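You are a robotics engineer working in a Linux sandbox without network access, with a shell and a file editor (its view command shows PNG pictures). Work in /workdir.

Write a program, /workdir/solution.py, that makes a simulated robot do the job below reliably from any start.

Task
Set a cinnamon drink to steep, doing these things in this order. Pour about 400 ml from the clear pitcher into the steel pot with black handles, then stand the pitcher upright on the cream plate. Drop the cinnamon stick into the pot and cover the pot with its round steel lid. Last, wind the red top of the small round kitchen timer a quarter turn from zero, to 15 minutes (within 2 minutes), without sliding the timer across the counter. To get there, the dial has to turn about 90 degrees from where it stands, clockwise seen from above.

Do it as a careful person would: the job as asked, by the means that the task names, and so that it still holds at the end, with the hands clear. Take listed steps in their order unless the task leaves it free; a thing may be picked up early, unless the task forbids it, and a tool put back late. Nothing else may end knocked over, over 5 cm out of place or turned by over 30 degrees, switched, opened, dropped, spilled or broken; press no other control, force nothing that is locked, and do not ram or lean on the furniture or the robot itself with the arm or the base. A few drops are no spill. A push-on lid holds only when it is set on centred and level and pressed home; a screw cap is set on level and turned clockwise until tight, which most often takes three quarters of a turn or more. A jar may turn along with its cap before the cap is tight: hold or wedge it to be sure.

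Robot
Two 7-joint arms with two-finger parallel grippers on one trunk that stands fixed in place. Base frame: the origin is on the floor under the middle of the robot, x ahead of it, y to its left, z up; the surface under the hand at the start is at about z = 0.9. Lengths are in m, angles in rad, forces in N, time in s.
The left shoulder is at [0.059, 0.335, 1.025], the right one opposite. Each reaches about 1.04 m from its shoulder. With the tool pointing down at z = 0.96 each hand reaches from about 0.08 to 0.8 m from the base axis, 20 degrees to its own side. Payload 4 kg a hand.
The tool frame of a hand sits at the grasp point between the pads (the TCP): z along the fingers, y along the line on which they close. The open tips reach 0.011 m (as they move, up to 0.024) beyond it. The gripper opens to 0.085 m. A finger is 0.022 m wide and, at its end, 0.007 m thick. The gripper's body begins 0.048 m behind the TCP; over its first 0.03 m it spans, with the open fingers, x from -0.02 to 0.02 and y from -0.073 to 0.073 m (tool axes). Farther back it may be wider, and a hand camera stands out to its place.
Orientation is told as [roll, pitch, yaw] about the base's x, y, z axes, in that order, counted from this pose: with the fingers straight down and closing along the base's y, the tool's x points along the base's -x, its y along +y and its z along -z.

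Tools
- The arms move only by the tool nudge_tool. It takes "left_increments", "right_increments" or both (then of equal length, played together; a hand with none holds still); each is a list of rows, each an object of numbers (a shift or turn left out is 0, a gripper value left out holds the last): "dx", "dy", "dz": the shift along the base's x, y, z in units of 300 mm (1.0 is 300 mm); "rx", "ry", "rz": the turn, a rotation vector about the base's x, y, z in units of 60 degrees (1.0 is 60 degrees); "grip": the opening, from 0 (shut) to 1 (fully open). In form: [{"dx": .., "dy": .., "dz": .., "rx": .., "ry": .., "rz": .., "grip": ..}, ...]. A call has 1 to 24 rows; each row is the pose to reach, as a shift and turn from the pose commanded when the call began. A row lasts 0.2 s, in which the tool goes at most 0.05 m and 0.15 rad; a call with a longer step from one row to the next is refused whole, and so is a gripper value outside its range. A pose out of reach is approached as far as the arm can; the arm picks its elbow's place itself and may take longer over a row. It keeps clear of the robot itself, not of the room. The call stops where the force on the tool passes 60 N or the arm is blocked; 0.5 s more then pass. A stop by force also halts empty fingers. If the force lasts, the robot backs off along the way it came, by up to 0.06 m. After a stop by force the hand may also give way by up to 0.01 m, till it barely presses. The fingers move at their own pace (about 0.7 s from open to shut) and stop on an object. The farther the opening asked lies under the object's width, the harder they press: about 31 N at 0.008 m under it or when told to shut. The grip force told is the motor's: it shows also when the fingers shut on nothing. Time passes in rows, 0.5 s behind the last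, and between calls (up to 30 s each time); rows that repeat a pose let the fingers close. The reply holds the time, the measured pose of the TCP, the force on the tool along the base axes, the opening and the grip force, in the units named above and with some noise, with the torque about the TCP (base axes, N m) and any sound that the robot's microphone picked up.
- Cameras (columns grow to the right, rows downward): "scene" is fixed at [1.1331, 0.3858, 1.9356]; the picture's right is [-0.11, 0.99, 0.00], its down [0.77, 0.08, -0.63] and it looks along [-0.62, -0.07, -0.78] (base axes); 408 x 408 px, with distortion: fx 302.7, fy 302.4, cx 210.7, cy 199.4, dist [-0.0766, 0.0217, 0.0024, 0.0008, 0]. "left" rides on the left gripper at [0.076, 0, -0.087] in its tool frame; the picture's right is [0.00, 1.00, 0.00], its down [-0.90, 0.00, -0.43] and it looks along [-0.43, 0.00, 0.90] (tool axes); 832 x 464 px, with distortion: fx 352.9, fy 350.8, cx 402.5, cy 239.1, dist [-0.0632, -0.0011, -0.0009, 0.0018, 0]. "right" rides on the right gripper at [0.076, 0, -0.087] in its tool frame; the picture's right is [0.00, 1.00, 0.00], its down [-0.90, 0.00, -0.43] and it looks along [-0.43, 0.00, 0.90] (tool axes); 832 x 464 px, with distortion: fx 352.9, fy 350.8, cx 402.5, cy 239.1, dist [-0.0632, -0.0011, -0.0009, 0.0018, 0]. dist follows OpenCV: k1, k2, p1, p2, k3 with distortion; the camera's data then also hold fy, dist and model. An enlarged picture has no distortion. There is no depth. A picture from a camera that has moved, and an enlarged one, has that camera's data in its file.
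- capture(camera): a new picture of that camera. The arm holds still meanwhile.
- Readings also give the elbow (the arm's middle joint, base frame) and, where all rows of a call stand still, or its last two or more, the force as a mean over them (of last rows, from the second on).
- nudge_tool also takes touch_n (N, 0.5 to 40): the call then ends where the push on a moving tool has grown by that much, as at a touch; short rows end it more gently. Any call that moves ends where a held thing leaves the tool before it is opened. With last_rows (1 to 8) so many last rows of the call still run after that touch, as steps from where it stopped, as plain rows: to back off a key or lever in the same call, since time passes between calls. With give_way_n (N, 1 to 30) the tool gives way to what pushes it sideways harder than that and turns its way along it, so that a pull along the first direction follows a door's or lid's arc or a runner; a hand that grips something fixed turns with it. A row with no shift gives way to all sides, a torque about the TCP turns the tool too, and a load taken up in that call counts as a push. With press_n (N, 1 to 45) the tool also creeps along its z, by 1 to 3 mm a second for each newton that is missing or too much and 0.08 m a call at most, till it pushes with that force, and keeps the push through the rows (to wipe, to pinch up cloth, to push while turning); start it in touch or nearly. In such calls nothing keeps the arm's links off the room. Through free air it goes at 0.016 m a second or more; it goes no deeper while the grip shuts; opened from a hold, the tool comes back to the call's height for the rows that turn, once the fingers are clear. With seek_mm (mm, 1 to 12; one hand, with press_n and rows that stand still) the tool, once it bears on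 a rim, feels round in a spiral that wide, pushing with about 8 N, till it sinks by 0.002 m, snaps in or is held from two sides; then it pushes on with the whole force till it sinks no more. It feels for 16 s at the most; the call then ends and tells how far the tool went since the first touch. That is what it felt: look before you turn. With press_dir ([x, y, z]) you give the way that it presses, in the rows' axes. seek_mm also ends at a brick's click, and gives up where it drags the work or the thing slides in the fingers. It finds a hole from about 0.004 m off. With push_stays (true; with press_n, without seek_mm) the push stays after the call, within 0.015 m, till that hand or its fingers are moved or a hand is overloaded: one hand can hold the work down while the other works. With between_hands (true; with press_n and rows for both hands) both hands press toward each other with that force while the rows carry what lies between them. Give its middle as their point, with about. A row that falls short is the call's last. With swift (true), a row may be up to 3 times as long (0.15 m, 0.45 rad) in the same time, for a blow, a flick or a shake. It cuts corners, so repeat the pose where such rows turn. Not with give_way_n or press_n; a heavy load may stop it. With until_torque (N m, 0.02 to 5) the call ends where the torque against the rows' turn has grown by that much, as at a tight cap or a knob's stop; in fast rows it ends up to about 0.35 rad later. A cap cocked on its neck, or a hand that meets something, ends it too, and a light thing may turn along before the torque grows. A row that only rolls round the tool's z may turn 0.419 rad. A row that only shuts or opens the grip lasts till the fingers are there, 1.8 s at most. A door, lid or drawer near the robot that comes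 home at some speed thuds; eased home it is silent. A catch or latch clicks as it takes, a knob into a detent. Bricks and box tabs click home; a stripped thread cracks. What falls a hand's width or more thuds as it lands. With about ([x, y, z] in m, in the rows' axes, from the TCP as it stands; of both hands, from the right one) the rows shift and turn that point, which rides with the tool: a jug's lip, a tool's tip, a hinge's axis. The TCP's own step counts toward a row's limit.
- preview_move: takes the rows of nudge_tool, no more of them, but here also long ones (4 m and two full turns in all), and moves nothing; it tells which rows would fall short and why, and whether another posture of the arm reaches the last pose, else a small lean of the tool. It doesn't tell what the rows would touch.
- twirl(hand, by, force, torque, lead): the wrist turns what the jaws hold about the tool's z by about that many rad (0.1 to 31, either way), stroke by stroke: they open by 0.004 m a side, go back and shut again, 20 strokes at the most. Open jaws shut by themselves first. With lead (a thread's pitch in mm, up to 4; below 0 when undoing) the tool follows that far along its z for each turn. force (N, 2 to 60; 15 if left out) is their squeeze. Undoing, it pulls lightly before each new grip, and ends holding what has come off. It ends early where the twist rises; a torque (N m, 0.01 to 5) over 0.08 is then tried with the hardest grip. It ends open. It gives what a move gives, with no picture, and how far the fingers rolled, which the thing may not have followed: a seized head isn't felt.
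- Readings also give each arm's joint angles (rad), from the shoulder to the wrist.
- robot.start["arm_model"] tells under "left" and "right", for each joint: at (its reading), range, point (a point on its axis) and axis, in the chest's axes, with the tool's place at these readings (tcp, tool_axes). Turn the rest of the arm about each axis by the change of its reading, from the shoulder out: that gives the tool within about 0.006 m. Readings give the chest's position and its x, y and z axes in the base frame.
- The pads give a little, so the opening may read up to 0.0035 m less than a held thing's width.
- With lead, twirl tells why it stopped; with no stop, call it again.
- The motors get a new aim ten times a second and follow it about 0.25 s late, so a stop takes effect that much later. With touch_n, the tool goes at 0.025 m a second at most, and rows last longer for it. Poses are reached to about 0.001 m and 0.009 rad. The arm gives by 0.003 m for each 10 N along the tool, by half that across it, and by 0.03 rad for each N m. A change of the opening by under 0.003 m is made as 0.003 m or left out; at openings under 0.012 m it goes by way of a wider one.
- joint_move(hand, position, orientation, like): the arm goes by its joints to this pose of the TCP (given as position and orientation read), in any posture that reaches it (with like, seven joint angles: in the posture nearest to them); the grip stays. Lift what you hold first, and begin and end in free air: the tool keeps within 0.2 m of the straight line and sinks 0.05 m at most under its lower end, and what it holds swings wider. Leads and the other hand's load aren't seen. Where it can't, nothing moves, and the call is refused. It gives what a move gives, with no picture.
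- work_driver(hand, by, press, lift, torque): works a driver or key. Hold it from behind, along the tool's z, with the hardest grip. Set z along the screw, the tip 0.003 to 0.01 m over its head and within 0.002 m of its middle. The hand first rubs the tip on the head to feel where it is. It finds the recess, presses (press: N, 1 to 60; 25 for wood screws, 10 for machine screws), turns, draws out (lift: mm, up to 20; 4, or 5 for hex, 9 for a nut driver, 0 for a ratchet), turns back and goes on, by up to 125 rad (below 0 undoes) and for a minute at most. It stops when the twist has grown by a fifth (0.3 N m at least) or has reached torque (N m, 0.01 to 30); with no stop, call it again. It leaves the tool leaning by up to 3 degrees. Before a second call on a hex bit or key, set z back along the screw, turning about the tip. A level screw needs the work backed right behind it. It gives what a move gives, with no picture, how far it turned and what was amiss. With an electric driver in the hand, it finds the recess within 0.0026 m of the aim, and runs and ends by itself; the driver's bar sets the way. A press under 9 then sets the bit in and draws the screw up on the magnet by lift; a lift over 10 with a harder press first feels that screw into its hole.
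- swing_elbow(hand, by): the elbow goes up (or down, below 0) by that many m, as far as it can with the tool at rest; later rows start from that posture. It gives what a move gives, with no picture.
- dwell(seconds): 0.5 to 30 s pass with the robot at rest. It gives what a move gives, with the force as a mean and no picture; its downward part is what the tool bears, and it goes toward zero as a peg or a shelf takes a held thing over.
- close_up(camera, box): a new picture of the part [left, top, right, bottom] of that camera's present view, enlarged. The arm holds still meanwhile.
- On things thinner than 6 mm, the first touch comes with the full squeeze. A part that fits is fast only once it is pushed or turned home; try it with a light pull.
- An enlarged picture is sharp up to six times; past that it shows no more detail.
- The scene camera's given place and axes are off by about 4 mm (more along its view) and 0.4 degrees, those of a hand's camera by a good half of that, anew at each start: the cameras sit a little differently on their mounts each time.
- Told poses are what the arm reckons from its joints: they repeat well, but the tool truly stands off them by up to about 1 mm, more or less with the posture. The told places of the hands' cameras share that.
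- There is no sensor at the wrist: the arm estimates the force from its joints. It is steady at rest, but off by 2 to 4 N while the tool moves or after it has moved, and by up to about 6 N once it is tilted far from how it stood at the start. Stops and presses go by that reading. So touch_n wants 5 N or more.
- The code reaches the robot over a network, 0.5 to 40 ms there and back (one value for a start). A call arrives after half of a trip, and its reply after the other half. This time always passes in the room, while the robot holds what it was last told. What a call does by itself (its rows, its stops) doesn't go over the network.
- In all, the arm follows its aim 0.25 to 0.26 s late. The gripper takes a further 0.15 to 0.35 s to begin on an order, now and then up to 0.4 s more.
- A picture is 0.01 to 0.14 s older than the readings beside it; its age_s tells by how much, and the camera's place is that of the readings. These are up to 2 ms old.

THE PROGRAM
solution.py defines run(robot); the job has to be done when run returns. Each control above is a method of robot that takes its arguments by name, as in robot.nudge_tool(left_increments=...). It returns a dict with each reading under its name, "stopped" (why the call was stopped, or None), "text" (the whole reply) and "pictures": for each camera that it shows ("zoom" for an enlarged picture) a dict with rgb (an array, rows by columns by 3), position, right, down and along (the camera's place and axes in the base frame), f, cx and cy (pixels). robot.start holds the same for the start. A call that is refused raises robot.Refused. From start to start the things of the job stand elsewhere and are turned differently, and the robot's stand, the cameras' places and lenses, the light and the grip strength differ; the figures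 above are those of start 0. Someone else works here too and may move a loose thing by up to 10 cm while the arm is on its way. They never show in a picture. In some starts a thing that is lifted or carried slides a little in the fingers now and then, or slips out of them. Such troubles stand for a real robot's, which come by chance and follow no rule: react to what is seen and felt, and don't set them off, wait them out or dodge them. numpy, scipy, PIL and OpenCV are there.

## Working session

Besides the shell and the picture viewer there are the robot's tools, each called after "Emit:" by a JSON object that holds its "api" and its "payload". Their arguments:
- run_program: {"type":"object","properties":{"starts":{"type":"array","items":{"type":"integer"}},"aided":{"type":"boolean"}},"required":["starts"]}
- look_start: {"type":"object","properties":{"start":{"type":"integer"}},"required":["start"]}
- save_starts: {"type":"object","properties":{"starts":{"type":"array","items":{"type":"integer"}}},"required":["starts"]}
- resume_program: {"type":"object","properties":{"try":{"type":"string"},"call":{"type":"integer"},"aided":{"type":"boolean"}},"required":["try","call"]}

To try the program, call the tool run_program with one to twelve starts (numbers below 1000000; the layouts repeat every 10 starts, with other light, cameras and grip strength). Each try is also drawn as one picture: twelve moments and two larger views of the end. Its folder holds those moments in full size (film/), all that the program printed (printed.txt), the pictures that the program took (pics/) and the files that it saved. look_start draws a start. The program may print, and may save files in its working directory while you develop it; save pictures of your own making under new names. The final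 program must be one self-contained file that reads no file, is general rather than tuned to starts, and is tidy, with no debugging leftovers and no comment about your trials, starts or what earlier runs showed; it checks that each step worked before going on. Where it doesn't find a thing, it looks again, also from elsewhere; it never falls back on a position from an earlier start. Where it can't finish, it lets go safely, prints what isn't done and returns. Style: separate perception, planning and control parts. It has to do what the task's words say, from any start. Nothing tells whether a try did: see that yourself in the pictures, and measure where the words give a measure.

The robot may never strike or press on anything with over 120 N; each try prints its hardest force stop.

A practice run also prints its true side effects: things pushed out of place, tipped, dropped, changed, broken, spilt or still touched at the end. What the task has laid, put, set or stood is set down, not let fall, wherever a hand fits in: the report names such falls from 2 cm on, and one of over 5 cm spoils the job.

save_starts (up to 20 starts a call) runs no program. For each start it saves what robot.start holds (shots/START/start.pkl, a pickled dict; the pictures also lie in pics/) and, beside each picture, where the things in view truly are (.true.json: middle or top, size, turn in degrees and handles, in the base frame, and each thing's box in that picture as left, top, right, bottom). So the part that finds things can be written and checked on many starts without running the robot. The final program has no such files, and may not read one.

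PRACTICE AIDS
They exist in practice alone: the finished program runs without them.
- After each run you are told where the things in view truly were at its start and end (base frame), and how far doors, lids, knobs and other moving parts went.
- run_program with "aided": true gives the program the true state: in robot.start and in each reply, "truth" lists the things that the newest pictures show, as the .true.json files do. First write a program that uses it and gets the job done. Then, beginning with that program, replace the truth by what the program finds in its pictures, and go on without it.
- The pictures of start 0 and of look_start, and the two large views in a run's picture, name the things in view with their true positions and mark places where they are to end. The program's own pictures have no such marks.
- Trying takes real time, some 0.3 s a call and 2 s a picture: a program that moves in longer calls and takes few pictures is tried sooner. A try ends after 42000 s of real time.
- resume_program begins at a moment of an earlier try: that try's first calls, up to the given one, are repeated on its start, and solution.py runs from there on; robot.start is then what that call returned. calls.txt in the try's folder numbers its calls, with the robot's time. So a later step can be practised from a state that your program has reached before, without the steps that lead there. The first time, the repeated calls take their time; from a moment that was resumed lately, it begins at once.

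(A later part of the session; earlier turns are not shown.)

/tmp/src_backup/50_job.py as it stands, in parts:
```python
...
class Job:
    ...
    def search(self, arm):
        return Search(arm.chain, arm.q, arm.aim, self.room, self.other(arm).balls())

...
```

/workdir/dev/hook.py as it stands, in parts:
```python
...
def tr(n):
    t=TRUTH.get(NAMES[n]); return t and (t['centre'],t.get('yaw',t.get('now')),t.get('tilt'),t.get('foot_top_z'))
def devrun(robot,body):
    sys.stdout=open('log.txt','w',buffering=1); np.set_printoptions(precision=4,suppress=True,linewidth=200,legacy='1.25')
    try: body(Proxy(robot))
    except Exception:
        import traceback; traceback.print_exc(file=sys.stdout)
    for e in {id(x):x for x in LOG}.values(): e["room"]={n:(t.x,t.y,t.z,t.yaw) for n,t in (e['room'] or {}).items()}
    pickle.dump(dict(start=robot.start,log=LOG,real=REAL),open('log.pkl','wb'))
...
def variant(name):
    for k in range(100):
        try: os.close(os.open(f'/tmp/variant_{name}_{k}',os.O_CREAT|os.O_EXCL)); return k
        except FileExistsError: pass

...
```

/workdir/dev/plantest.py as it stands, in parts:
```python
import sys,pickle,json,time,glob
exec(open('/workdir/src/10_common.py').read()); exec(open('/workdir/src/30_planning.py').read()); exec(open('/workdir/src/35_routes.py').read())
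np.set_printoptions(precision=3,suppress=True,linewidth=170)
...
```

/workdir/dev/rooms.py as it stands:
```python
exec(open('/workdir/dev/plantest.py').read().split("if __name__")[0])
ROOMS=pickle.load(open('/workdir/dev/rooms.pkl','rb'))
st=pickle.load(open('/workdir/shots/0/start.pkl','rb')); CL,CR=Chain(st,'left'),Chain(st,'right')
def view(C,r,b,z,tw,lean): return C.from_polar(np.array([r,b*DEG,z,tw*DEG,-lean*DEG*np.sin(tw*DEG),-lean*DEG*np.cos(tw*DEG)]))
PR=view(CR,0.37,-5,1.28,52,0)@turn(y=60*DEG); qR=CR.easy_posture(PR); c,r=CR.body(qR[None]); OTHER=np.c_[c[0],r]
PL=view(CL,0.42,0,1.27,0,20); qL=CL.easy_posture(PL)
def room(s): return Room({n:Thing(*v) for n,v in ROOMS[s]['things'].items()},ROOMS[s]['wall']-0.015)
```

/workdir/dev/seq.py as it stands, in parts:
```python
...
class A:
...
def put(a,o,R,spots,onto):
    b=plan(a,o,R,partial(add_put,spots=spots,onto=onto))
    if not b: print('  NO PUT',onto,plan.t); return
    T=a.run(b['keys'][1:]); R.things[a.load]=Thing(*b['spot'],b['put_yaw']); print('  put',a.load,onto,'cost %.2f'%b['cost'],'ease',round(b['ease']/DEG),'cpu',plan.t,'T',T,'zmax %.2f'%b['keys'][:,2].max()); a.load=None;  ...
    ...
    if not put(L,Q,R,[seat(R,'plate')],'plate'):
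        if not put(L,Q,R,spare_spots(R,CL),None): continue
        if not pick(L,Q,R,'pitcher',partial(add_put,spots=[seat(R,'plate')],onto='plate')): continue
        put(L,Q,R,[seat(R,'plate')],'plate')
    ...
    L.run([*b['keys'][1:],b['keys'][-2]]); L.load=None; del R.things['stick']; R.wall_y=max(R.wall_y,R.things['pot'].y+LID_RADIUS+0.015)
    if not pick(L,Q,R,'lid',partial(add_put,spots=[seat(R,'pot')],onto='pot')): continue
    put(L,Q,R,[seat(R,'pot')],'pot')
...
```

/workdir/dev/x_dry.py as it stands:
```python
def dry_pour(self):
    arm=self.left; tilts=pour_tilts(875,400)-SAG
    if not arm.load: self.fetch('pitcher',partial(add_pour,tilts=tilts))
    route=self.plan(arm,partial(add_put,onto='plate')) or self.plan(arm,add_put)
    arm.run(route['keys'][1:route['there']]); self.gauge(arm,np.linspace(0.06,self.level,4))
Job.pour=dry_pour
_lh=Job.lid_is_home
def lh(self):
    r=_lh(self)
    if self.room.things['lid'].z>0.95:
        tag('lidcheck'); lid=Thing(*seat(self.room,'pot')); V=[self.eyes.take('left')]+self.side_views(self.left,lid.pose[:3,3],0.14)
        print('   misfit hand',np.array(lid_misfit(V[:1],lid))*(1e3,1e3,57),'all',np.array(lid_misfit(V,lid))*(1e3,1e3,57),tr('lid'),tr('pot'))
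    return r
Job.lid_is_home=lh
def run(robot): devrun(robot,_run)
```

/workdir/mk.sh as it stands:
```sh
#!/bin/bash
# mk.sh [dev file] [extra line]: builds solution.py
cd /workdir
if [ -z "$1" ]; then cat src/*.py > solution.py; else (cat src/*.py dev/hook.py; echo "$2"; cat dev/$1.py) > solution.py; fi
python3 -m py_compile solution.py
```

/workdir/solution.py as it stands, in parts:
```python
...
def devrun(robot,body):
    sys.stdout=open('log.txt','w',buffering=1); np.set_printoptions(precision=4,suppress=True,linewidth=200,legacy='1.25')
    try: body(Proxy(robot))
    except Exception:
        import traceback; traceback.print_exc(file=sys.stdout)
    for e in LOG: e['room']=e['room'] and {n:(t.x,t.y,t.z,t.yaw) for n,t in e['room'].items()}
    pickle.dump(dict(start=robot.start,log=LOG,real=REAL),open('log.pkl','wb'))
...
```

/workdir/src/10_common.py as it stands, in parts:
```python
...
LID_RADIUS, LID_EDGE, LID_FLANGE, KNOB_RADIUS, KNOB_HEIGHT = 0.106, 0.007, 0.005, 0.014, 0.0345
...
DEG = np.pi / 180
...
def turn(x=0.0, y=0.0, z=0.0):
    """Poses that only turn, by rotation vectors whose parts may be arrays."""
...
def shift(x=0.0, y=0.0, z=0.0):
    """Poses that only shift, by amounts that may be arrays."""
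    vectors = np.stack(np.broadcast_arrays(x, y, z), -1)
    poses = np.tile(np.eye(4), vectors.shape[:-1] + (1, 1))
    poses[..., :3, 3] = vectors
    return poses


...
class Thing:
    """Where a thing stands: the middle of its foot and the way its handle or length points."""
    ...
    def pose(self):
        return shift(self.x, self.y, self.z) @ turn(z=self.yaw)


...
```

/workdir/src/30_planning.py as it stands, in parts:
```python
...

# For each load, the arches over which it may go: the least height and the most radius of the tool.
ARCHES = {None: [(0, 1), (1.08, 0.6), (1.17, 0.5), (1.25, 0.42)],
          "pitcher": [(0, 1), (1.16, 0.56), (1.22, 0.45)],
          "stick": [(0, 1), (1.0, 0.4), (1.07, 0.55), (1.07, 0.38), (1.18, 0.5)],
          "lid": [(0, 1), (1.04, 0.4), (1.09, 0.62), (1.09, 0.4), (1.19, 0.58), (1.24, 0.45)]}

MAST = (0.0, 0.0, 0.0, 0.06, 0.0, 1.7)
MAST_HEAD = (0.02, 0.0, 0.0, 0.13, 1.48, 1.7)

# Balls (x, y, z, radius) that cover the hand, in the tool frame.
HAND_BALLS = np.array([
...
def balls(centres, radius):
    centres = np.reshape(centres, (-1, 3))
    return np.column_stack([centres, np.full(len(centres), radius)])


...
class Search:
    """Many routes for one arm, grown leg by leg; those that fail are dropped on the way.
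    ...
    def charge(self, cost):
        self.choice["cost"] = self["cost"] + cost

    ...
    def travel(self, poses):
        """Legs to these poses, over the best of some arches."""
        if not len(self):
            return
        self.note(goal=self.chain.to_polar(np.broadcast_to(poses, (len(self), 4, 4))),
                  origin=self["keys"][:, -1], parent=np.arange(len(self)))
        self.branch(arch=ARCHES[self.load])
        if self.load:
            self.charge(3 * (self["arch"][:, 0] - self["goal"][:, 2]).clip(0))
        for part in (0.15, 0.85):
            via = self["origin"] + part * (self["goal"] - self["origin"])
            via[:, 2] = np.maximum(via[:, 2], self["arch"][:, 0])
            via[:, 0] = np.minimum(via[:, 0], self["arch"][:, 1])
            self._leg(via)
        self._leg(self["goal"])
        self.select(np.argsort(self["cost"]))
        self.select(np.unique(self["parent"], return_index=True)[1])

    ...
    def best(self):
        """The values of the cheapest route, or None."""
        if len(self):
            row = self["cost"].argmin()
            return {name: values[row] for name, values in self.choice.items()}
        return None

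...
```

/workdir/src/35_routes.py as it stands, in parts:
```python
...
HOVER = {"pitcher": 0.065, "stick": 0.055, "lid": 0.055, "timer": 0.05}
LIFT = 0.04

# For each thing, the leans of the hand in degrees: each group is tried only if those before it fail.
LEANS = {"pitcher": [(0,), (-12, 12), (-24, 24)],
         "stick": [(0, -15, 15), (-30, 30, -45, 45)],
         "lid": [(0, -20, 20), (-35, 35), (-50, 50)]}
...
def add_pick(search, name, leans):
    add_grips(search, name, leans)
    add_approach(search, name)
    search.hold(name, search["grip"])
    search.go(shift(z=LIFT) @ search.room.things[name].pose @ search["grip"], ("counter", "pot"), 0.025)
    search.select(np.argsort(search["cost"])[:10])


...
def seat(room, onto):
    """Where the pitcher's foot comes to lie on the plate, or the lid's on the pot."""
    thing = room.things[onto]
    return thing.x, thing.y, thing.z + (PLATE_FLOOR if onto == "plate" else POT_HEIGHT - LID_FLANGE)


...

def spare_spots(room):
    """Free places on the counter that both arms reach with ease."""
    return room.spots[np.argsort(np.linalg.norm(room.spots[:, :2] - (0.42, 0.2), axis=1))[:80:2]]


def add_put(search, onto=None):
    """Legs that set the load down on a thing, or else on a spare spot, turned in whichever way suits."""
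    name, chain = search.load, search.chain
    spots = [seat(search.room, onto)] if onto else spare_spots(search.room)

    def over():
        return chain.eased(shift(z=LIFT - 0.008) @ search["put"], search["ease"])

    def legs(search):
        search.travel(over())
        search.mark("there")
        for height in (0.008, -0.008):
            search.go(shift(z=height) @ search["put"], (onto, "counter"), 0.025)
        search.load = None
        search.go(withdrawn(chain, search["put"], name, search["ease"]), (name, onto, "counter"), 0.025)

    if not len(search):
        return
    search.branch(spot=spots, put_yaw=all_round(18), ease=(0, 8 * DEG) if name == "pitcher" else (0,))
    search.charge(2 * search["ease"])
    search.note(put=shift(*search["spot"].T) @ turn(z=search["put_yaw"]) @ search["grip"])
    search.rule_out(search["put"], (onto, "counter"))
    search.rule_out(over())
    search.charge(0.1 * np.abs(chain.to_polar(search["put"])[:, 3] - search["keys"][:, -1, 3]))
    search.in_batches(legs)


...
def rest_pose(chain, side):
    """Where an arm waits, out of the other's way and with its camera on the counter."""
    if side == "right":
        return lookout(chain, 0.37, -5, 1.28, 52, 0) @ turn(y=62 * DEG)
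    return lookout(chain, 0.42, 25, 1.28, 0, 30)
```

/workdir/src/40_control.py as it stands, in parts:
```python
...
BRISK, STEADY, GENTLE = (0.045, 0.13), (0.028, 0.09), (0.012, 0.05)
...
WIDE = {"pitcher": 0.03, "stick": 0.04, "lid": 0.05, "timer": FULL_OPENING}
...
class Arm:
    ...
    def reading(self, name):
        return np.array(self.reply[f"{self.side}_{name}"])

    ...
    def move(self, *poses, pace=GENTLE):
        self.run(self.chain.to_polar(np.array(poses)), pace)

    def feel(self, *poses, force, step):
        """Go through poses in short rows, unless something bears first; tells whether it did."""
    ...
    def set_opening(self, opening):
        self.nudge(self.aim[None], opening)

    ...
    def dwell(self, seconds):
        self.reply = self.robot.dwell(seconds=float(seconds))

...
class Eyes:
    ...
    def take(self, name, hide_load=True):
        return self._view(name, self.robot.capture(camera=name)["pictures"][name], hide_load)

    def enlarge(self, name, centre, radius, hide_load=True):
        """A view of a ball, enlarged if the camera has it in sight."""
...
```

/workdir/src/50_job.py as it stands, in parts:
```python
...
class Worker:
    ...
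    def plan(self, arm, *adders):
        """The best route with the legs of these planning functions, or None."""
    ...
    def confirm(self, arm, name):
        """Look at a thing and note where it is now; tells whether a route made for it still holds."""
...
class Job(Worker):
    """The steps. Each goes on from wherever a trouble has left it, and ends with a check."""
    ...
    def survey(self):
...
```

```bash
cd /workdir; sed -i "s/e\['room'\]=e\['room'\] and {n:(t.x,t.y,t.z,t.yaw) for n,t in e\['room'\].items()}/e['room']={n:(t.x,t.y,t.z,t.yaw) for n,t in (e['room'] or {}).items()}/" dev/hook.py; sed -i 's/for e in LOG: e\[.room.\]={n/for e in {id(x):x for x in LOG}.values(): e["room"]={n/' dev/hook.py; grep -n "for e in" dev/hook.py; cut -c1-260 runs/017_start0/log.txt
```

```text
33:    for e in {id(x):x for x in LOG}.values(): e["room"]={n:(t.x,t.y,t.z,t.yaw) for n,t in (e['room'] or {}).items()}
  18.1-  60.1 look_around  
   0.0-  60.1 survey  level 0.1188 wall 0.905 spots 222 pot(0.5653 0.7288 0.900 y345) plate(0.6041 0.2835 0.900 y-0) lid(0.5523 -0.1227 0.900 y-0) disc(0.8205 0.5034 0.900 y0) timer(0.2812 -0.0580 0.900 y-0) stick(0.5422 0.0875 0.900 y173) pitcher(0.2999 0.235
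Done: find the things
  76.7-  76.7 confirm left pitcher True (0.3005 0.2347 0.900 y351) views17 true ([0.318, 0.234, 1.0], 180.0, 0, [0.9, 1.1])
  76.7-  80.4 feel  touched False z-end 0.0000 F [-1.6  1.   2.7] op 0.03
  60.1-  81.8 close_on left pitcher True op 0.0059 gf 30.3 lean 0 ar -110 cost 2.95
  89.4-  89.4 gauge left level 0.1192 poured -3 foot [0.6206 0.2769 0.9399] up [-0.0802  0.0388  0.996 ] true ([0.626, 0.269, 1.042], 147.0, 6, [0.933, 1.15])
Done: pour the drink
  92.2-  92.2 confirm left plate True (0.6041 0.2835 0.900 y-0) views26 true ([0.603, 0.283, 0.909], -4.0, 0, [0.9, 0.918])
  89.4-  92.2 bring pitcher plate cost 1.12 zmax 1.16 ease 0.0
   !! nudge_tool stopped in row 20 (left hand): the force on the tool changed by as much as was asked; the commanded pose now lies on the row's line, as far along as the tool got []
  92.2-  97.0 feel  touched True z-end 0.0153 F [-1.1  0.6 -5.1] op 0.0059
  92.2- 100.4 set_down left 
 100.4- 100.4 confirm left pitcher True (0.6041 0.2830 0.904 y320) views31 true ([0.618, 0.27, 1.005], 146.0, 0, [0.905, 1.105])
Done: stand the pitcher on the plate
 100.4- 100.4 stick_is_in  False true ([0.541, 0.087, 0.905], -7.0, 0, [0.9, 0.91])
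 105.5- 105.5 confirm left stick True (0.5414 0.0872 0.900 y173) views32 true ([0.541, 0.087, 0.905], -7.0, 0, [0.9, 0.91])
 105.5- 108.3 feel  touched False z-end -0.0007 F [-1.9 -0.9  3.1] op 0.0402
 100.4- 109.6 close_on left stick True op 0.0121 gf 31.0 lean 15 ar 180 cost 1.78
 118.4- 118.4 confirm left pot True (0.5653 0.7288 0.900 y345) views37 true ([0.565, 0.729, 0.954], 164.0, 0, [0.9, 1.008])
 100.4- 118.4 bring stick pot cost 0.94 zmax 1.07 ease 0.20943951023931956
 118.4- 123.7 feel  touched False z-end -0.0009 F [-3.3  0.2  3.2] op 0.0117
 126.6- 126.6 confirm left pot True (0.5654 0.7289 0.900 y345) views38 true ([0.565, 0.729, 0.954], 164.0, 0, [0.9, 1.008])
 126.6- 126.6 stick_is_in  True true ([0.567, 0.732, 0.909], 61.0, 0, [0.904, 0.914])
Done: drop the stick in
 136.0- 136.0 confirm left lid True (0.5511 -0.1230 0.900 y-0) views40 true ([0.551, -0.123, 0.919], -175.0, 0, [0.9, 0.939])
 136.0- 138.8 feel  touched False z-end -0.0009 F [-2.9 -1.7  1.9] op 0.0495
 126.6- 140.5 close_on left lid True op 0.0277 gf 30.7 lean 20 ar 320 cost 1.69
 153.6- 153.6 confirm left pot True (0.5654 0.7289 0.900 y345) views45 true ([0.565, 0.729, 0.954], 164.0, 0, [0.9, 1.008])
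 126.6- 153.6 bring lid pot cost 0.96 zmax 1.19 ease 0
   !! nudge_tool stopped in row 21 (left hand): the force on the tool changed by as much as was asked; the commanded pose now lies on the row's line, as far along as the tool got []
 153.6- 158.7 feel  touched True z-end 0.0136 F [-1.9  0.2  1.6] op 0.0277
 158.7- 163.3 press_and_circle  [0.5647 0.7277 1.0501] lid [0.566  0.7285 1.0024] F [-1.5  0.5  3.6] op 0.0277
 153.6- 166.9 set_down left 
 166.9- 166.9 confirm left lid True (0.5668 0.7283 1.003 y80) views46 true ([0.566, 0.729, 1.023], -95.0, 0, [1.003, 1.042])
   misfit hand [ 1.4879 -0.4478  0.0881] all [ 1.7067 -0.7772  0.2064] ([0.566, 0.729, 1.023], -95.0, 0, [1.003, 1.042]) ([0.566, 0.728, 0.954], 165.0, 0, [0.9, 1.008])
Done: cover the pot
 172.1- 172.1 confirm right timer True (0.2813 -0.0593 0.900 y-0) views52 true ([0.28, -0.058, 0.917], 164.0, 0, [0.9, 0.934])
 176.0- 176.0 confirm right timer True (0.2814 -0.0575 0.900 y-0) views55 true ([0.28, -0.058, 0.917], 164.0, 0, [0.9, 0.934])
 166.9- 176.0 see_scale right 73.30212929146624 true ([0.28, -0.058, 0.917], 164.0, 0, [0.9, 0.934]) ([0.28, -0.058, 0.948], 0.0, None, None)
 178.6- 178.6 confirm right timer True (0.2820 -0.0576 0.900 y73) views58 true ([0.28, -0.058, 0.917], 164.0, 0, [0.9, 0.934])
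 178.6- 181.4 feel  touched False z-end -0.0000 F [0.2 1.1 1.1] op 0.085
 176.0- 183.2 close_on right timer True op 0.062 gf 30.9 lean 0 ar 345 cost 0.77
 183.2- 188.0 press_and_turn  [ 0.2835 -0.0581  0.9577] F [-0.1 -5.4 21.6] T [-0.46  0.4  -0.15] op 0.062
 196.0- 196.0 confirm right timer True (0.2831 -0.0568 0.900 y73) views59 true ([0.282, -0.057, 0.917], 160.0, 0, [0.9, 0.934])
 191.1- 196.0 see_scale right 70.50395336292917 true ([0.282, -0.057, 0.917], 160.0, 0, [0.9, 0.934]) ([0.282, -0.057, 0.948], 87.2, None, None)
 166.9- 196.0 turn_dial  asked 91.5 wound 87.1 true ([0.282, -0.057, 0.948], 87.2, None, None)
Done: wind the timer
```

View /workdir/runs/017_start0/film.png

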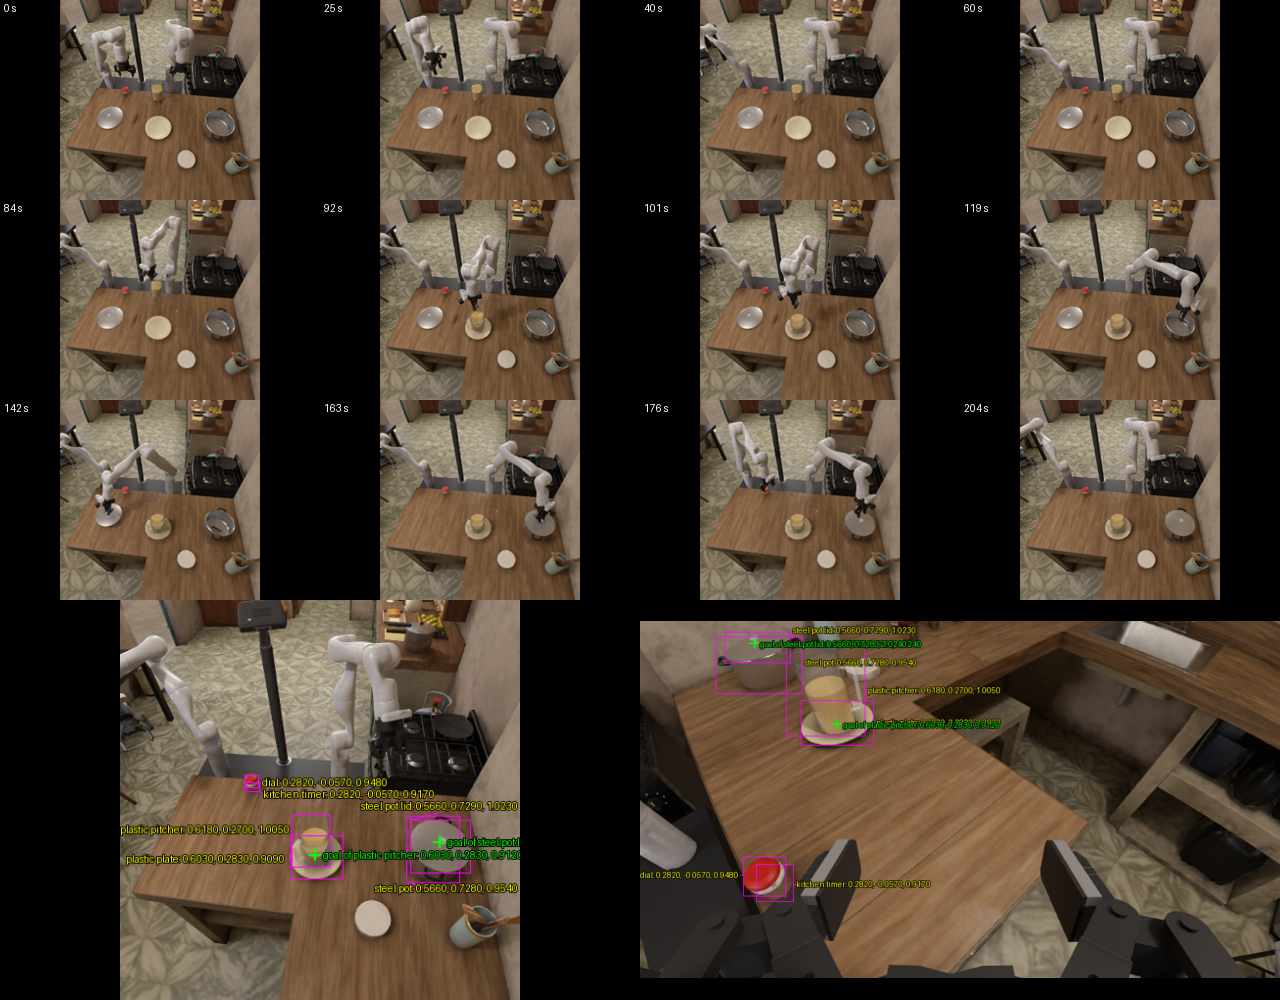

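```bash
cd /workdir && cut -c1-230 runs/017_start5/log.txt | grep -v '!!'; echo; cut -c1-230 runs/017_start9/log.txt | grep -v '!!'
```

```text
  18.2-  59.8 look_around  
   0.0-  59.8 survey  level 0.1196 wall 0.905 spots 212 pot(0.6054 0.6729 0.900 y66) plate(0.7451 0.2602 0.900 y-0) lid(0.6527 -0.1981 0.900 y-0) disc(0.8682 0.4341 0.900 y0) timer(0.4200 -0.1083 0.900 y0) stick(0.3203 0.1257 0.90
Done: find the things
  75.4-  75.4 confirm left pitcher True (0.4853 0.3181 0.900 y81) views17 true ([0.485, 0.336, 1.0], -91.0, 0, [0.9, 1.1])
  75.4-  78.9 feel  touched False z-end -0.0003 F [0.4 1.9 0.6] op 0.03
  59.8-  80.0 close_on left pitcher True op 0.0059 gf 24.1 lean 0 ar -110 cost 2.59
  83.5-  83.5 gauge left level 0.1156 poured 32 foot [0.471  0.3087 0.9306] up [-0.0231  0.0246  0.9994] true ([0.47, 0.328, 1.03], -93.0, 3, [0.926, 1.134])
Done: pour the drink
  93.8-  93.8 confirm left plate True (0.7451 0.2602 0.900 y-0) views26 true ([0.746, 0.26, 0.909], 0.0, 0, [0.9, 0.918])
  83.5-  93.8 bring pitcher plate cost 4.50 zmax 1.16 ease 0.13962634015954636
  93.8-  98.4 feel  touched True z-end 0.0146 F [ 1.6 -1.  -5.8] op 0.0057
  93.8- 100.8 set_down left 
 100.8- 142.4 look_around  
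 142.4- 168.8 look_around  
Trouble: the pitcher is nowhere to be seen
 168.8- 168.8 recover  
 168.8- 204.6 look_around  
 204.6- 229.5 look_around  
Trouble: the pitcher is nowhere to be seen
 229.5- 229.5 recover  
 229.5- 269.2 look_around  
 269.2- 294.0 look_around  
Trouble: the pitcher is nowhere to be seen
 294.0- 294.0 recover  
 294.0- 334.4 look_around  
 334.4- 359.2 look_around  
Trouble: the pitcher is nowhere to be seen
 359.2- 359.2 recover  
Not done: stand the pitcher on the plate
Not done: drop the stick in
Not done: cover the pot
Not done: wind the timer

  17.8-  59.4 look_around  
   0.0-  59.4 survey  level 0.1193 wall 0.953 spots 256 pot(0.5238 0.8408 0.900 y12) plate(0.6062 0.3110 0.900 y-0) lid(0.6715 0.0502 0.900 y0) disc(0.8183 0.5373 0.900 y-0) timer(0.3497 0.0157 0.900 y-0) stick(0.3947 0.1551 0.900
Done: find the things
  75.6-  75.6 confirm left pitcher True (0.4147 0.3709 0.900 y84) views17 true ([0.413, 0.39, 1.0], -86.0, 0, [0.9, 1.1])
  75.6-  79.2 feel  touched False z-end -0.0003 F [-0.2 -0.6  0.2] op 0.0296
  59.4-  80.5 close_on left pitcher True op 0.0057 gf 24.6 lean 0 ar -85 cost 4.18
  92.1-  92.1 gauge left level 0.1188 poured 4 foot [0.6251 0.3041 0.9375] up [-0.1182  0.0368  0.9923] true ([0.63, 0.297, 1.04], 150.0, 7, [0.931, 1.149])
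Done: pour the drink
  95.5-  95.5 confirm left plate True (0.6062 0.3110 0.900 y-0) views26 true ([0.607, 0.311, 0.909], 94.0, 0, [0.9, 0.918])
  92.1-  95.5 bring pitcher plate cost 1.40 zmax 1.16 ease 0.13962634015954636
  95.5- 100.5 feel  touched True z-end 0.0136 F [-0.1 -0.5 -8.9] op 0.0057
  95.5- 103.8 set_down left 
 103.8- 103.8 confirm left pitcher True (0.6058 0.3113 0.904 y300) views31 true ([0.618, 0.296, 1.005], 131.0, 0, [0.905, 1.105])
Done: stand the pitcher on the plate
 103.8- 103.8 stick_is_in  False true ([0.395, 0.155, 0.905], 97.0, 0, [0.9, 0.91])
 108.5- 108.5 confirm left stick True (0.3941 0.1558 0.900 y97) views32 true ([0.395, 0.155, 0.905], 97.0, 0, [0.9, 0.91])
 108.5- 111.5 feel  touched False z-end -0.0010 F [ 0.7 -0.2  0.3] op 0.0399
 103.8- 112.6 close_on left stick True op 0.0141 gf 24.9 lean 0 ar 180 cost 1.84
 122.6- 122.6 confirm left pot True (0.5238 0.8408 0.900 y12) views37 true ([0.525, 0.843, 0.954], 11.0, 0, [0.9, 1.008])
 103.8- 122.6 bring stick pot cost 1.34 zmax 1.07 ease 0.20943951023931956
 122.6- 127.8 feel  touched False z-end -0.0007 F [-0.5  1.5  0. ] op 0.0141
 130.8- 130.8 confirm left pot True (0.5220 0.8410 0.900 y12) views38 true ([0.525, 0.843, 0.954], 11.0, 0, [0.9, 1.008])
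 130.8- 130.8 stick_is_in  True true ([0.529, 0.845, 0.909], -153.0, 0, [0.904, 0.914])
Done: drop the stick in
 142.3- 142.3 confirm right lid True (0.6727 0.0489 0.900 y0) views40 true ([0.672, 0.05, 0.919], 65.0, 0, [0.9, 0.939])
 142.3- 145.3 feel  touched False z-end -0.0004 F [-0.3  0.2 -1.4] op 0.0502
 136.6- 147.2 close_on right lid True op 0.0277 gf 24.5 lean 20 ar 20 cost 1.25
 150.6- 155.1 feel  touched True z-end 0.0141 F [-1.1  0.   0.1] op 0.0277
 150.6- 157.4 set_down right 
 148.9- 157.4 set_aside right 
 170.8- 170.8 confirm right lid False (0.6133 0.0776 0.900 y0) views41 true ([0.613, 0.079, 0.919], 65.0, 0, [0.9, 0.939])
 163.2- 170.8 close_on right lid False op 0.0509 gf 0.2 lean 20 ar 20 cost 1.26
 174.5- 174.5 confirm right lid True (0.6127 0.0773 0.900 y0) views42 true ([0.613, 0.079, 0.919], 65.0, 0, [0.9, 0.939])
 174.5- 177.3 feel  touched False z-end -0.0004 F [-0.6  0.7 -1.2] op 0.0505
 170.8- 179.1 close_on right lid True op 0.0277 gf 24.8 lean 20 ar 20 cost 1.15
 182.4- 187.0 feel  touched True z-end 0.0137 F [-1.8  1.2 -0.3] op 0.0277
 182.4- 189.3 set_down right 
 180.8- 189.3 set_aside right 
 201.6- 201.6 confirm right lid True (0.6251 0.0556 0.900 y0) views43 true ([0.625, 0.057, 0.919], 65.0, 0, [0.9, 0.939])
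 201.6- 204.6 feel  touched False z-end 0.0003 F [ 0.3  0.2 -0.9] op 0.0505
 194.3- 206.4 close_on right lid True op 0.0277 gf 24.7 lean 20 ar 20 cost 1.25
 209.8- 214.4 feel  touched True z-end 0.0144 F [ 1.6  0.8 -0.3] op 0.0277
 209.8- 217.4 set_down right 
 208.1- 217.4 set_aside right 
 229.6- 229.6 confirm right lid True (0.6249 0.0552 0.900 y-0) views44 true ([0.624, 0.056, 0.919], 65.0, 0, [0.9, 0.939])
 229.6- 232.6 feel  touched False z-end -0.0009 F [ 1.5 -0.4 -0.6] op 0.0509
 222.3- 234.1 close_on right lid True op 0.0277 gf 24.5 lean 20 ar 20 cost 1.25
 237.4- 241.9 feel  touched True z-end 0.0142 F [0.2 0.1 0.6] op 0.0277
 237.4- 244.5 set_down right 
 235.8- 244.5 set_aside right 
 256.0- 256.0 confirm right lid True (0.6250 0.0558 0.900 y-0) views45 true ([0.624, 0.057, 0.919], 65.0, 0, [0.9, 0.939])
 256.0- 259.0 feel  touched False z-end -0.0004 F [ 0.3  1.6 -0.6] op 0.0509
 249.5- 260.3 close_on right lid True op 0.0277 gf 25.4 lean 20 ar 20 cost 1.25
 263.6- 268.5 feel  touched True z-end 0.0136 F [ 1.2  0.6 -0.3] op 0.0277
 263.6- 271.7 set_down right 
 262.0- 271.7 set_aside right 
 284.0- 284.0 confirm right lid True (0.6245 0.0552 0.900 y0) views46 true ([0.624, 0.056, 0.919], 65.0, 0, [0.9, 0.939])
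 284.0- 287.0 feel  touched False z-end -0.0004 F [-0.5  1.1 -0.8] op 0.0505
 276.7- 288.3 close_on right lid True op 0.0277 gf 25.0 lean 20 ar 20 cost 1.25
 291.6- 296.3 feel  touched True z-end 0.0142 F [-1.5  1.9 -2. ] op 0.0277
 291.6- 299.2 set_down right 
 290.0- 299.2 set_aside right 
 311.4- 311.4 confirm right lid True (0.6247 0.0556 0.900 y-0) views47 true ([0.624, 0.057, 0.919], 65.0, 0, [0.9, 0.939])
 311.4- 314.4 feel  touched False z-end -0.0000 F [ 0.7 -0.1  0.1] op 0.0509
 304.1- 315.7 close_on right lid True op 0.0277 gf 25.4 lean 20 ar 20 cost 1.25
 319.2- 323.7 feel  touched True z-end 0.0138 F [-1.8  0.5 -1.1] op 0.0277
 319.2- 326.7 set_down right 
 317.6- 326.7 set_aside right 
 339.0- 339.0 confirm right lid True (0.6241 0.0546 0.900 y0) views48 true ([0.624, 0.056, 0.919], 65.0, 0, [0.9, 0.939])
 339.0- 341.7 feel  touched False z-end -0.0002 F [-1.9  1.5  0.1] op 0.0505
 331.6- 343.1 close_on right lid True op 0.0277 gf 24.7 lean 20 ar 20 cost 1.25
 346.4- 351.0 feel  touched True z-end 0.0139 F [-0.4  0.1  0. ] op 0.0277
 346.4- 354.4 set_down right 
 344.8- 354.4 set_aside right 
Trouble: there is no way to bring the lid to the pot
 354.4- 356.7 recover  
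 368.6- 368.6 confirm right lid True (0.6247 0.0556 0.900 y0) views49 true ([0.624, 0.056, 0.919], 65.0, 0, [0.9, 0.939])
 368.6- 371.6 feel  touched False z-end -0.0008 F [2.  1.  1.1] op 0.0505
 361.2- 373.4 close_on right lid True op 0.0277 gf 24.7 lean 20 ar 40 cost 1.23
 377.5- 381.7 feel  touched True z-end 0.0182 F [ 1.   1.9 -0.4] op 0.0277
 377.5- 384.0 set_down right 
 375.9- 384.0 set_aside right 
 396.1- 396.1 confirm right lid True (0.6239 0.0547 0.900 y-0) views50 true ([0.623, 0.055, 0.919], 66.0, 0, [0.9, 0.939])
 396.1- 398.9 feel  touched False z-end 0.0010 F [-0.1  1.8 -0.5] op 0.0498
 388.9- 400.2 close_on right lid True op 0.0277 gf 25.0 lean 20 ar 40 cost 1.23
 404.3- 408.8 feel  touched True z-end 0.0147 F [-1.   0.9 -0.1] op 0.0277
 404.3- 411.0 set_down right 
 402.7- 411.0 set_aside right 
 422.5- 422.5 confirm right lid True (0.6247 0.0562 0.900 y-0) views51 true ([0.624, 0.057, 0.919], 66.0, 0, [0.9, 0.939])
 422.5- 425.6 feel  touched False z-end -0.0001 F [-0.7  0.3 -1.3] op 0.0509
 415.9- 427.4 close_on right lid True op 0.0277 gf 25.2 lean 20 ar 40 cost 1.21
 430.8- 435.4 feel  touched True z-end 0.0141 F [-1.1  0.4 -1.8] op 0.0277
 430.8- 437.6 set_down right 
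 429.1- 437.6 set_aside right 
 449.9- 449.9 confirm right lid True (0.6249 0.0550 0.900 y-0) views52 true ([0.624, 0.056, 0.919], 66.0, 0, [0.9, 0.939])
 449.9- 453.7 feel  touched False z-end 0.0001 F [ 0.8  0.3 -0.3] op 0.0505
 442.5- 455.3 close_on right lid True op 0.0277 gf 24.5 lean 20 ar 40 cost 1.22
 458.7- 463.3 feel  touched True z-end 0.0136 F [ 0.1  0.9 -0.9] op 0.0277
 458.7- 465.8 set_down right 
 457.0- 465.8 set_aside right 
 477.2- 477.2 confirm right lid True (0.6238 0.0552 0.900 y-0) views53 true ([0.623, 0.056, 0.919], 66.0, 0, [0.9, 0.939])
 477.2- 480.0 feel  touched False z-end -0.0004 F [-0.3  1.1 -0.4] op 0.0505
 470.6- 481.3 close_on right lid True op 0.0277 gf 24.5 lean 20 ar 40 cost 1.23
 484.7- 489.4 feel  touched True z-end 0.0141 F [ 0.   0.7 -0.1] op 0.0277
 484.7- 491.6 set_down right 
 483.1- 491.6 set_aside right 
 503.2- 503.2 confirm right lid True (0.6250 0.0562 0.900 y-0) views54 true ([0.624, 0.057, 0.919], 66.0, 0, [0.9, 0.939])
 503.2- 506.2 feel  touched False z-end -0.0006 F [-0.6  1.9 -1.3] op 0.0505
 496.6- 507.8 close_on right lid True op 0.0277 gf 24.8 lean 20 ar 40 cost 1.20
 511.1- 515.8 feel  touched True z-end 0.0136 F [-0.7  0.8 -0.3] op 0.0277
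 511.1- 518.2 set_down right 
 509.6- 518.2 set_aside right 
 529.6- 529.6 confirm right lid True (0.6247 0.0548 0.900 y0) views55 true ([0.624, 0.056, 0.919], 66.0, 0, [0.9, 0.939])
 529.6- 532.4 feel  touched False z-end 0.0002 F [-0.7 -0.1 -1.2] op 0.0505
 523.2- 534.2 close_on right lid True op 0.0277 gf 24.7 lean 20 ar 40 cost 1.21
 537.5- 542.3 feel  touched True z-end 0.0144 F [ 0.3  1.1 -0.4] op 0.0277
 537.5- 544.7 set_down right 
 536.0- 544.7 set_aside right 
 557.8- 557.8 confirm right lid True (0.6248 0.0554 0.900 y-0) views56 true ([0.624, 0.056, 0.919], 66.0, 0, [0.9, 0.939])
 557.8- 561.5 feel  touched False z-end -0.0002 F [-1.1  2.6 -0.9] op 0.0509
 550.4- 563.3 close_on right lid True op 0.0277 gf 24.9 lean 20 ar 40 cost 1.22
 566.6- 571.2 feel  touched True z-end 0.0134 F [-0.4  1.2 -0.9] op 0.0277
 566.6- 573.7 set_down right 
 565.0- 573.7 set_aside right 
Trouble: there is no way to bring the lid to the pot
 573.7- 576.0 recover  
 587.0- 587.0 confirm right lid True (0.6242 0.0557 0.900 y-0) views57 true ([0.624, 0.056, 0.919], 66.0, 0, [0.9, 0.939])
 587.0- 589.8 feel  touched False z-end -0.0004 F [ 0.6  0.1 -0.3] op 0.0505
 580.5- 591.6 close_on right lid True op 0.0277 gf 24.6 lean 20 ar 40 cost 1.23
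 595.0- 599.6 feel  touched True z-end 0.0139 F [-0.3  0.2  0.3] op 0.0277
 595.0- 602.0 set_down right 
 593.3- 602.0 set_aside right 
 614.3- 614.3 confirm right lid True (0.6253 0.0549 0.900 y0) views58 true ([0.625, 0.056, 0.919], 66.0, 0, [0.9, 0.939])
 614.3- 618.1 feel  touched False z-end -0.0004 F [-1.1  1.4  0. ] op 0.0509
 607.7- 619.8 close_on right lid True op 0.0277 gf 25.2 lean 20 ar 40 cost 1.23
 623.2- 627.9 feel  touched True z-end 0.0142 F [ 0.8 -0.5 -0.8] op 0.0277
 623.2- 630.3 set_down right 
 621.7- 630.3 set_aside right 
 641.7- 641.7 confirm right lid True (0.6242 0.0557 0.900 y0) views59 true ([0.624, 0.057, 0.919], 66.0, 0, [0.9, 0.939])
 641.7- 644.5 feel  touched False z-end -0.0012 F [-1.4 -0.2 -0.5] op 0.0505
 635.2- 645.8 close_on right lid True op 0.0277 gf 24.9 lean 20 ar 40 cost 1.23
 649.3- 654.0 feel  touched True z-end 0.0142 F [-0.1  0.7  0.4] op 0.0277
 649.3- 656.6 set_down right 
 647.7- 656.6 set_aside right 
 668.1- 668.1 confirm right lid True (0.6249 0.0557 0.900 y-0) views60 true ([0.624, 0.057, 0.919], 66.0, 0, [0.9, 0.939])
 668.1- 671.1 feel  touched False z-end -0.0003 F [0.3 0.5 0. ] op 0.0509
 661.5- 672.7 close_on right lid True op 0.0277 gf 25.2 lean 20 ar 40 cost 1.22
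 676.0- 680.6 feel  touched True z-end 0.0141 F [-1.4  0.5  1.6] op 0.0277
 676.0- 683.0 set_down right 
 674.4- 683.0 set_aside right 
 694.6- 694.6 confirm right lid True (0.6254 0.0561 0.900 y-0) views61 true ([0.625, 0.057, 0.919], 66.0, 0, [0.9, 0.939])
 694.6- 697.6 feel  touched False z-end -0.0002 F [-0.4  0.5  0.7] op 0.0505
 688.0- 698.7 close_on right lid True op 0.0277 gf 24.6 lean 20 ar 40 cost 1.23
 702.2- 707.0 feel  touched True z-end 0.0134 F [0.  0.  0.5] op 0.0277
 702.2- 709.5 set_down right 
 700.6- 709.5 set_aside right 
 720.9- 720.9 confirm right lid True (0.6244 0.0557 0.900 y-0) views62 true ([0.624, 0.057, 0.919], 66.0, 0, [0.9, 0.939])
 720.9- 723.9 feel  touched False z-end -0.0007 F [0.2 0.9 0.6] op 0.0505
 714.5- 725.7 close_on right lid True op 0.0277 gf 24.9 lean 20 ar 40 cost 1.21
 729.0- 733.7 feel  touched True z-end 0.0140 F [-0.6  0.1 -0.1] op 0.0277
 729.0- 735.9 set_down right 
 727.5- 735.9 set_aside right 
 747.4- 747.4 confirm right lid True (0.6244 0.0561 0.900 y-0) views63 true ([0.624, 0.057, 0.919], 66.0, 0, [0.9, 0.939])
 747.4- 750.3 feel  touched False z-end -0.0001 F [-0.8  1.3  0.3] op 0.0505
 740.8- 752.2 close_on right lid True op 0.0277 gf 25.2 lean 20 ar 40 cost 1.21
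Trouble: the right arm stopped: stopped in row 6 (right hand): the held thing left the tool; the commanded pose is now the measured one
 753.8- 757.2 recover  
 761.9- 761.9 confirm left lid True (0.6236 0.0559 0.900 y0) views64 true ([0.624, 0.055, 0.919], 67.0, 0, [0.9, 0.939])
 768.5- 768.5 confirm right lid True (0.6251 0.0549 0.900 y0) views65 true ([0.624, 0.055, 0.919], 67.0, 0, [0.9, 0.939])
 768.5- 771.5 feel  touched False z-end -0.0001 F [ 0.4  0.9 -0.8] op 0.0502
 761.9- 772.8 close_on right lid True op 0.0277 gf 24.4 lean 20 ar 40 cost 1.21
 776.2- 780.8 feel  touched True z-end 0.0142 F [-0.3  0.1  0.2] op 0.0277
 776.2- 783.0 set_down right 
 774.5- 783.0 set_aside right 
 794.0- 794.0 confirm left lid True (0.6208 0.0242 0.900 y0) views66 true ([0.623, 0.023, 0.919], 66.0, 0, [0.9, 0.939])
 794.0- 797.0 feel  touched False z-end -0.0000 F [-1.1  0.  -0.2] op 0.0502
 787.7- 798.9 close_on left lid True op 0.0277 gf 24.5 lean 20 ar 320 cost 3.00
 811.8- 811.8 confirm left pot True (0.5220 0.8410 0.900 y12) views71 true ([0.525, 0.843, 0.954], 11.0, 0, [0.9, 1.008])
 757.2- 811.8 bring lid pot cost 2.32 zmax 1.24 ease 0
 811.8- 816.0 feel  touched True z-end 0.0190 F [-1.2  1.2  0.2] op 0.0277
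 816.0- 820.6 press_and_circle  [0.5231 0.8405 1.0515] lid [0.5249 0.8416 1.0038] F [1.6 1.2 5.1] op 0.0277
 811.8- 823.6 set_down left 
 823.6- 823.6 confirm left lid True (0.5249 0.8409 1.003 y80) views72 true ([0.525, 0.842, 1.023], 143.0, 0, [1.003, 1.042])
   misfit hand [ 3.4683 -0.2885  0.9719] all [ 3.5219 -0.286   1.2507] ([0.525, 0.842, 1.023], 143.0, 0, [1.003, 1.042]) ([0.524, 0.842, 0.954], 11.0, 0, [0.9, 1.008])
Done: cover the pot
 829.1- 829.1 confirm right timer True (0.3506 0.0146 0.900 y0) views78 true ([0.35, 0.016, 0.917], 27.0, 0, [0.9, 0.934])
 823.6- 829.1 see_scale right -63.221431394879765 true ([0.35, 0.016, 0.917], 27.0, 0, [0.9, 0.934]) ([0.35, 0.016, 0.948], 0.0, None, None)
 831.7- 831.7 confirm right timer True (0.3511 0.0143 0.900 y-63) views81 true ([0.35, 0.016, 0.917], 27.0, 0, [0.9, 0.934])
 831.7- 834.5 feel  touched False z-end -0.0005 F [-1.3 -0.4 -0.3] op 0.0851
 829.1- 836.3 close_on right timer True op 0.0619 gf 25.0 lean 0 ar 75 cost 0.77
 836.3- 841.0 press_and_turn  [0.3506 0.0148 0.9525] F [-3.2 -5.5 18.6] T [0.03 0.09 0.36] op 0.0619
 846.3- 846.3 confirm right timer True (0.3495 0.0153 0.900 y-63) views82 true ([0.351, 0.017, 0.917], 25.0, 0, [0.9, 0.934])
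 843.8- 846.3 see_scale right -64.56544215715003 true ([0.351, 0.017, 0.917], 25.0, 0, [0.9, 0.934]) ([0.351, 0.017, 0.948], 88.7, None, None)
 823.6- 846.3 turn_dial  asked 91.5 wound 88.3 true ([0.351, 0.017, 0.948], 88.7, None, None)
Done: wind the timer
```

```bash
cd /workdir && python3 - <<'E'
p='src/30_planning.py'; s=open(p).read()
i=s.index("# For each load, the arches"); j=s.index("MAST = ")
s=s[:i]+'''# For each load, the arches over which it may go: the least height and the most radius of the
# tool, and the part of the way over which it rises to them.
ARCHES = {None: [(0, 1, 0.15), (1.08, 0.6, 0.15), (1.17, 0.5, 0.15), (1.25, 0.42, 0.15), (1.22, 0.52, 0)],
          "pitcher": [(0, 1, 0.15), (1.16, 0.56, 0.15), (1.22, 0.45, 0.15), (1.24, 0.5, 0)],
          "stick": [(0, 1, 0.15), (1.0, 0.4, 0.15), (1.07, 0.55, 0.15), (1.07, 0.38, 0.15), (1.18, 0.5, 0.15),
                    (1.07, 0.36, 0), (1.18, 0.5, 0)],
          "lid": [(0, 1, 0.15), (1.04, 0.4, 0.15), (1.09, 0.62, 0.15), (1.09, 0.4, 0.15), (1.19, 0.58, 0.15),
                  (1.09, 0.33, 0.05), (1.19, 0.6, 0), (1.24, 0.48, 0)]}

'''+s[j:]
s=s.replace('''        for part in (0.15, 0.85):
            via = self["origin"] + part * (self["goal"] - self["origin"])
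''','''        for near, far in (("origin", "goal"), ("goal", "origin")):
            via = self[near] + self["arch"][:, 2:] * (self[far] - self[near])
''')
open(p,'w').write(s)
p='src/35_routes.py'; s=open(p).read()
s=s.replace('''def spare_spots(room):
    """Free places on the counter that both arms reach with ease."""
    return room.spots[np.argsort(np.linalg.norm(room.spots[:, :2] - (0.42, 0.2), axis=1))[:80:2]]
''','''def spare_spots(room):
    """Free places on the counter that both arms reach with ease."""
    return room.spots[np.argsort(np.linalg.norm(room.spots[:, :2] - HANDY, axis=1))[:120:2]]
''')
s=s.replace('''    search.charge(2 * search["ease"])
''','''    search.charge(2 * search["ease"] + (0 if onto else 8 * np.linalg.norm(search["spot"][:, :2] - HANDY, axis=1)))
''')
s=s.replace("LIFT = 0.04\n","LIFT = 0.04\nHANDY = np.array([0.42, 0.2])\n",1)
open(p,'w').write(s)
p='dev/seq.py'; s=open(p).read()
s=s.replace("partial(add_put,spots=spots,onto=onto)","partial(add_put,onto=onto)").replace("spots=[seat(R,'plate')],","").replace("spots=[seat(R,'pot')],","").replace("spare_spots(R,CL)","None")
open(p,'w').write(s)
E
python3 - <<'E'
src=open('/workdir/dev/seq.py').read().split("for s in [int")[0]; exec(src)
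R=room(9); R.things['pitcher']=Thing(*seat(R,'plate'),300*DEG); del R.things['stick']; R.wall_y=max(R.wall_y,R.things['pot'].y+LID_RADIUS+0.015)
for yaw in (300,0,120,200):
  R.things['pitcher'].yaw=yaw*DEG
  L,Q=A(CL,rest_pose(CL,'left')),A(CR,rest_pose(CR,'right'))
  for leans in LEANS['lid']:
    S=Search(L.C,L.q,L.P,R,Q.balls()); t=time.time(); add_pick(S,'lid',leans); n=len(S); add_put(S,'pot'); b=S.best(); print(yaw,leans,n,len(S),b and (b['cost'],b['arch']),time.time()-t)
E
```

```text
300 (-20, 20, 0) 10 48 (np.float64(2.511289850477775), array([1.09, 0.33, 0.05])) 0.808682918548584
300 (-35, 35) 10 45 (np.float64(2.861165471741478), array([1.19, 0.6 , 0.  ])) 0.7775113582611084
300 (-50, 50) 6 36 (np.float64(3.292571895653617), array([1.19, 0.6 , 0.  ])) 0.7310166358947754
0 (-20, 20, 0) 10 48 (np.float64(2.441828927131995), array([1.09, 0.33, 0.05])) 0.8114018440246582
0 (-35, 35) 10 48 (np.float64(2.841574679881496), array([1.09, 0.33, 0.05])) 0.7622706890106201
0 (-50, 50) 6 36 (np.float64(3.2925526342794433), array([1.19, 0.6 , 0.  ])) 0.7451062202453613
120 (-20, 20, 0) 10 48 (np.float64(2.441828927131995), array([1.09, 0.33, 0.05])) 0.8091003894805908
120 (-35, 35) 10 48 (np.float64(2.841574679881496), array([1.09, 0.33, 0.05])) 0.7633247375488281
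120 (-50, 50) 6 36 (np.float64(3.2925526342794433), array([1.19, 0.6 , 0.  ])) 0.7589719295501709
200 (-20, 20, 0) 10 48 (np.float64(2.5367826563929015), array([1.19, 0.6 , 0.  ])) 0.8195476531982422
200 (-35, 35) 10 48 (np.float64(2.861165471741478), array([1.19, 0.6 , 0.  ])) 0.754431962966919
200 (-50, 50) 6 29 (np.float64(3.2925522999883765), array([1.19, 0.6 , 0.  ])) 0.6731288433074951
```

```bash
cd /workdir && cat > dev/x_stick.py <<'E'
def body(robot):
    k=variant('st1'); J=Job(robot); J.survey(); L=J.left; name='stick'
    for _ in range(3):
        route=J.plan(L,partial(add_pick,name=name,leans=(0,-15,15)))
        L.run(route["keys"][1:route["over"]], opening=WIDE[name])
        if J.confirm(L,name): break
    goal=J.room.things[name].pose@route['grip']; L.feel(goal@shift(z=-0.035),goal,force=10,step=0.005)
    E=J.eyes; E.enlarge('left',J.room.things[name].pose[:3,3],0.05)
    seq=[[.0195,.0165,.0135],[.0185,.0155,.0125],[.0175,.0145],[.015],[.0135],[.012],[.0175,.0145,.0115,.0085,.0055,0],[.0105]][k%8]; print('variant',k,seq)
    for o in seq:
        L.set_opening(o); a=(L.opening,L.reading('grip_force')); t=L.reply['text']; L.dwell(0.6); print('cmd',o,a,L.opening,L.reading('grip_force'),L.reading('contact_force'),[l for l in t.split('\n') if not l.startswith(('left_','right_','chest','clock'))])
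    E.enlarge('left',J.room.things[name].pose[:3,3],0.05)
    try:
        L.move(shift(z=0.02)@goal); L.move(shift(z=0.02)@goal@turn(z=0.4),pace=BRISK); L.move(shift(z=0.02)@goal,pace=BRISK); E.take('left'); print('up',L.opening,L.reading('grip_force'),tr('stick'))
    except Trouble as e: print(e)
    L.move(goal); L.set_opening(0.04); L.move(goal@shift(z=-0.05)); E.enlarge('left',J.room.things[name].pose[:3,3],0.05)
def run(robot): devrun(robot,body)
E
./mk.sh x_stick
```

```text
(no output)
```

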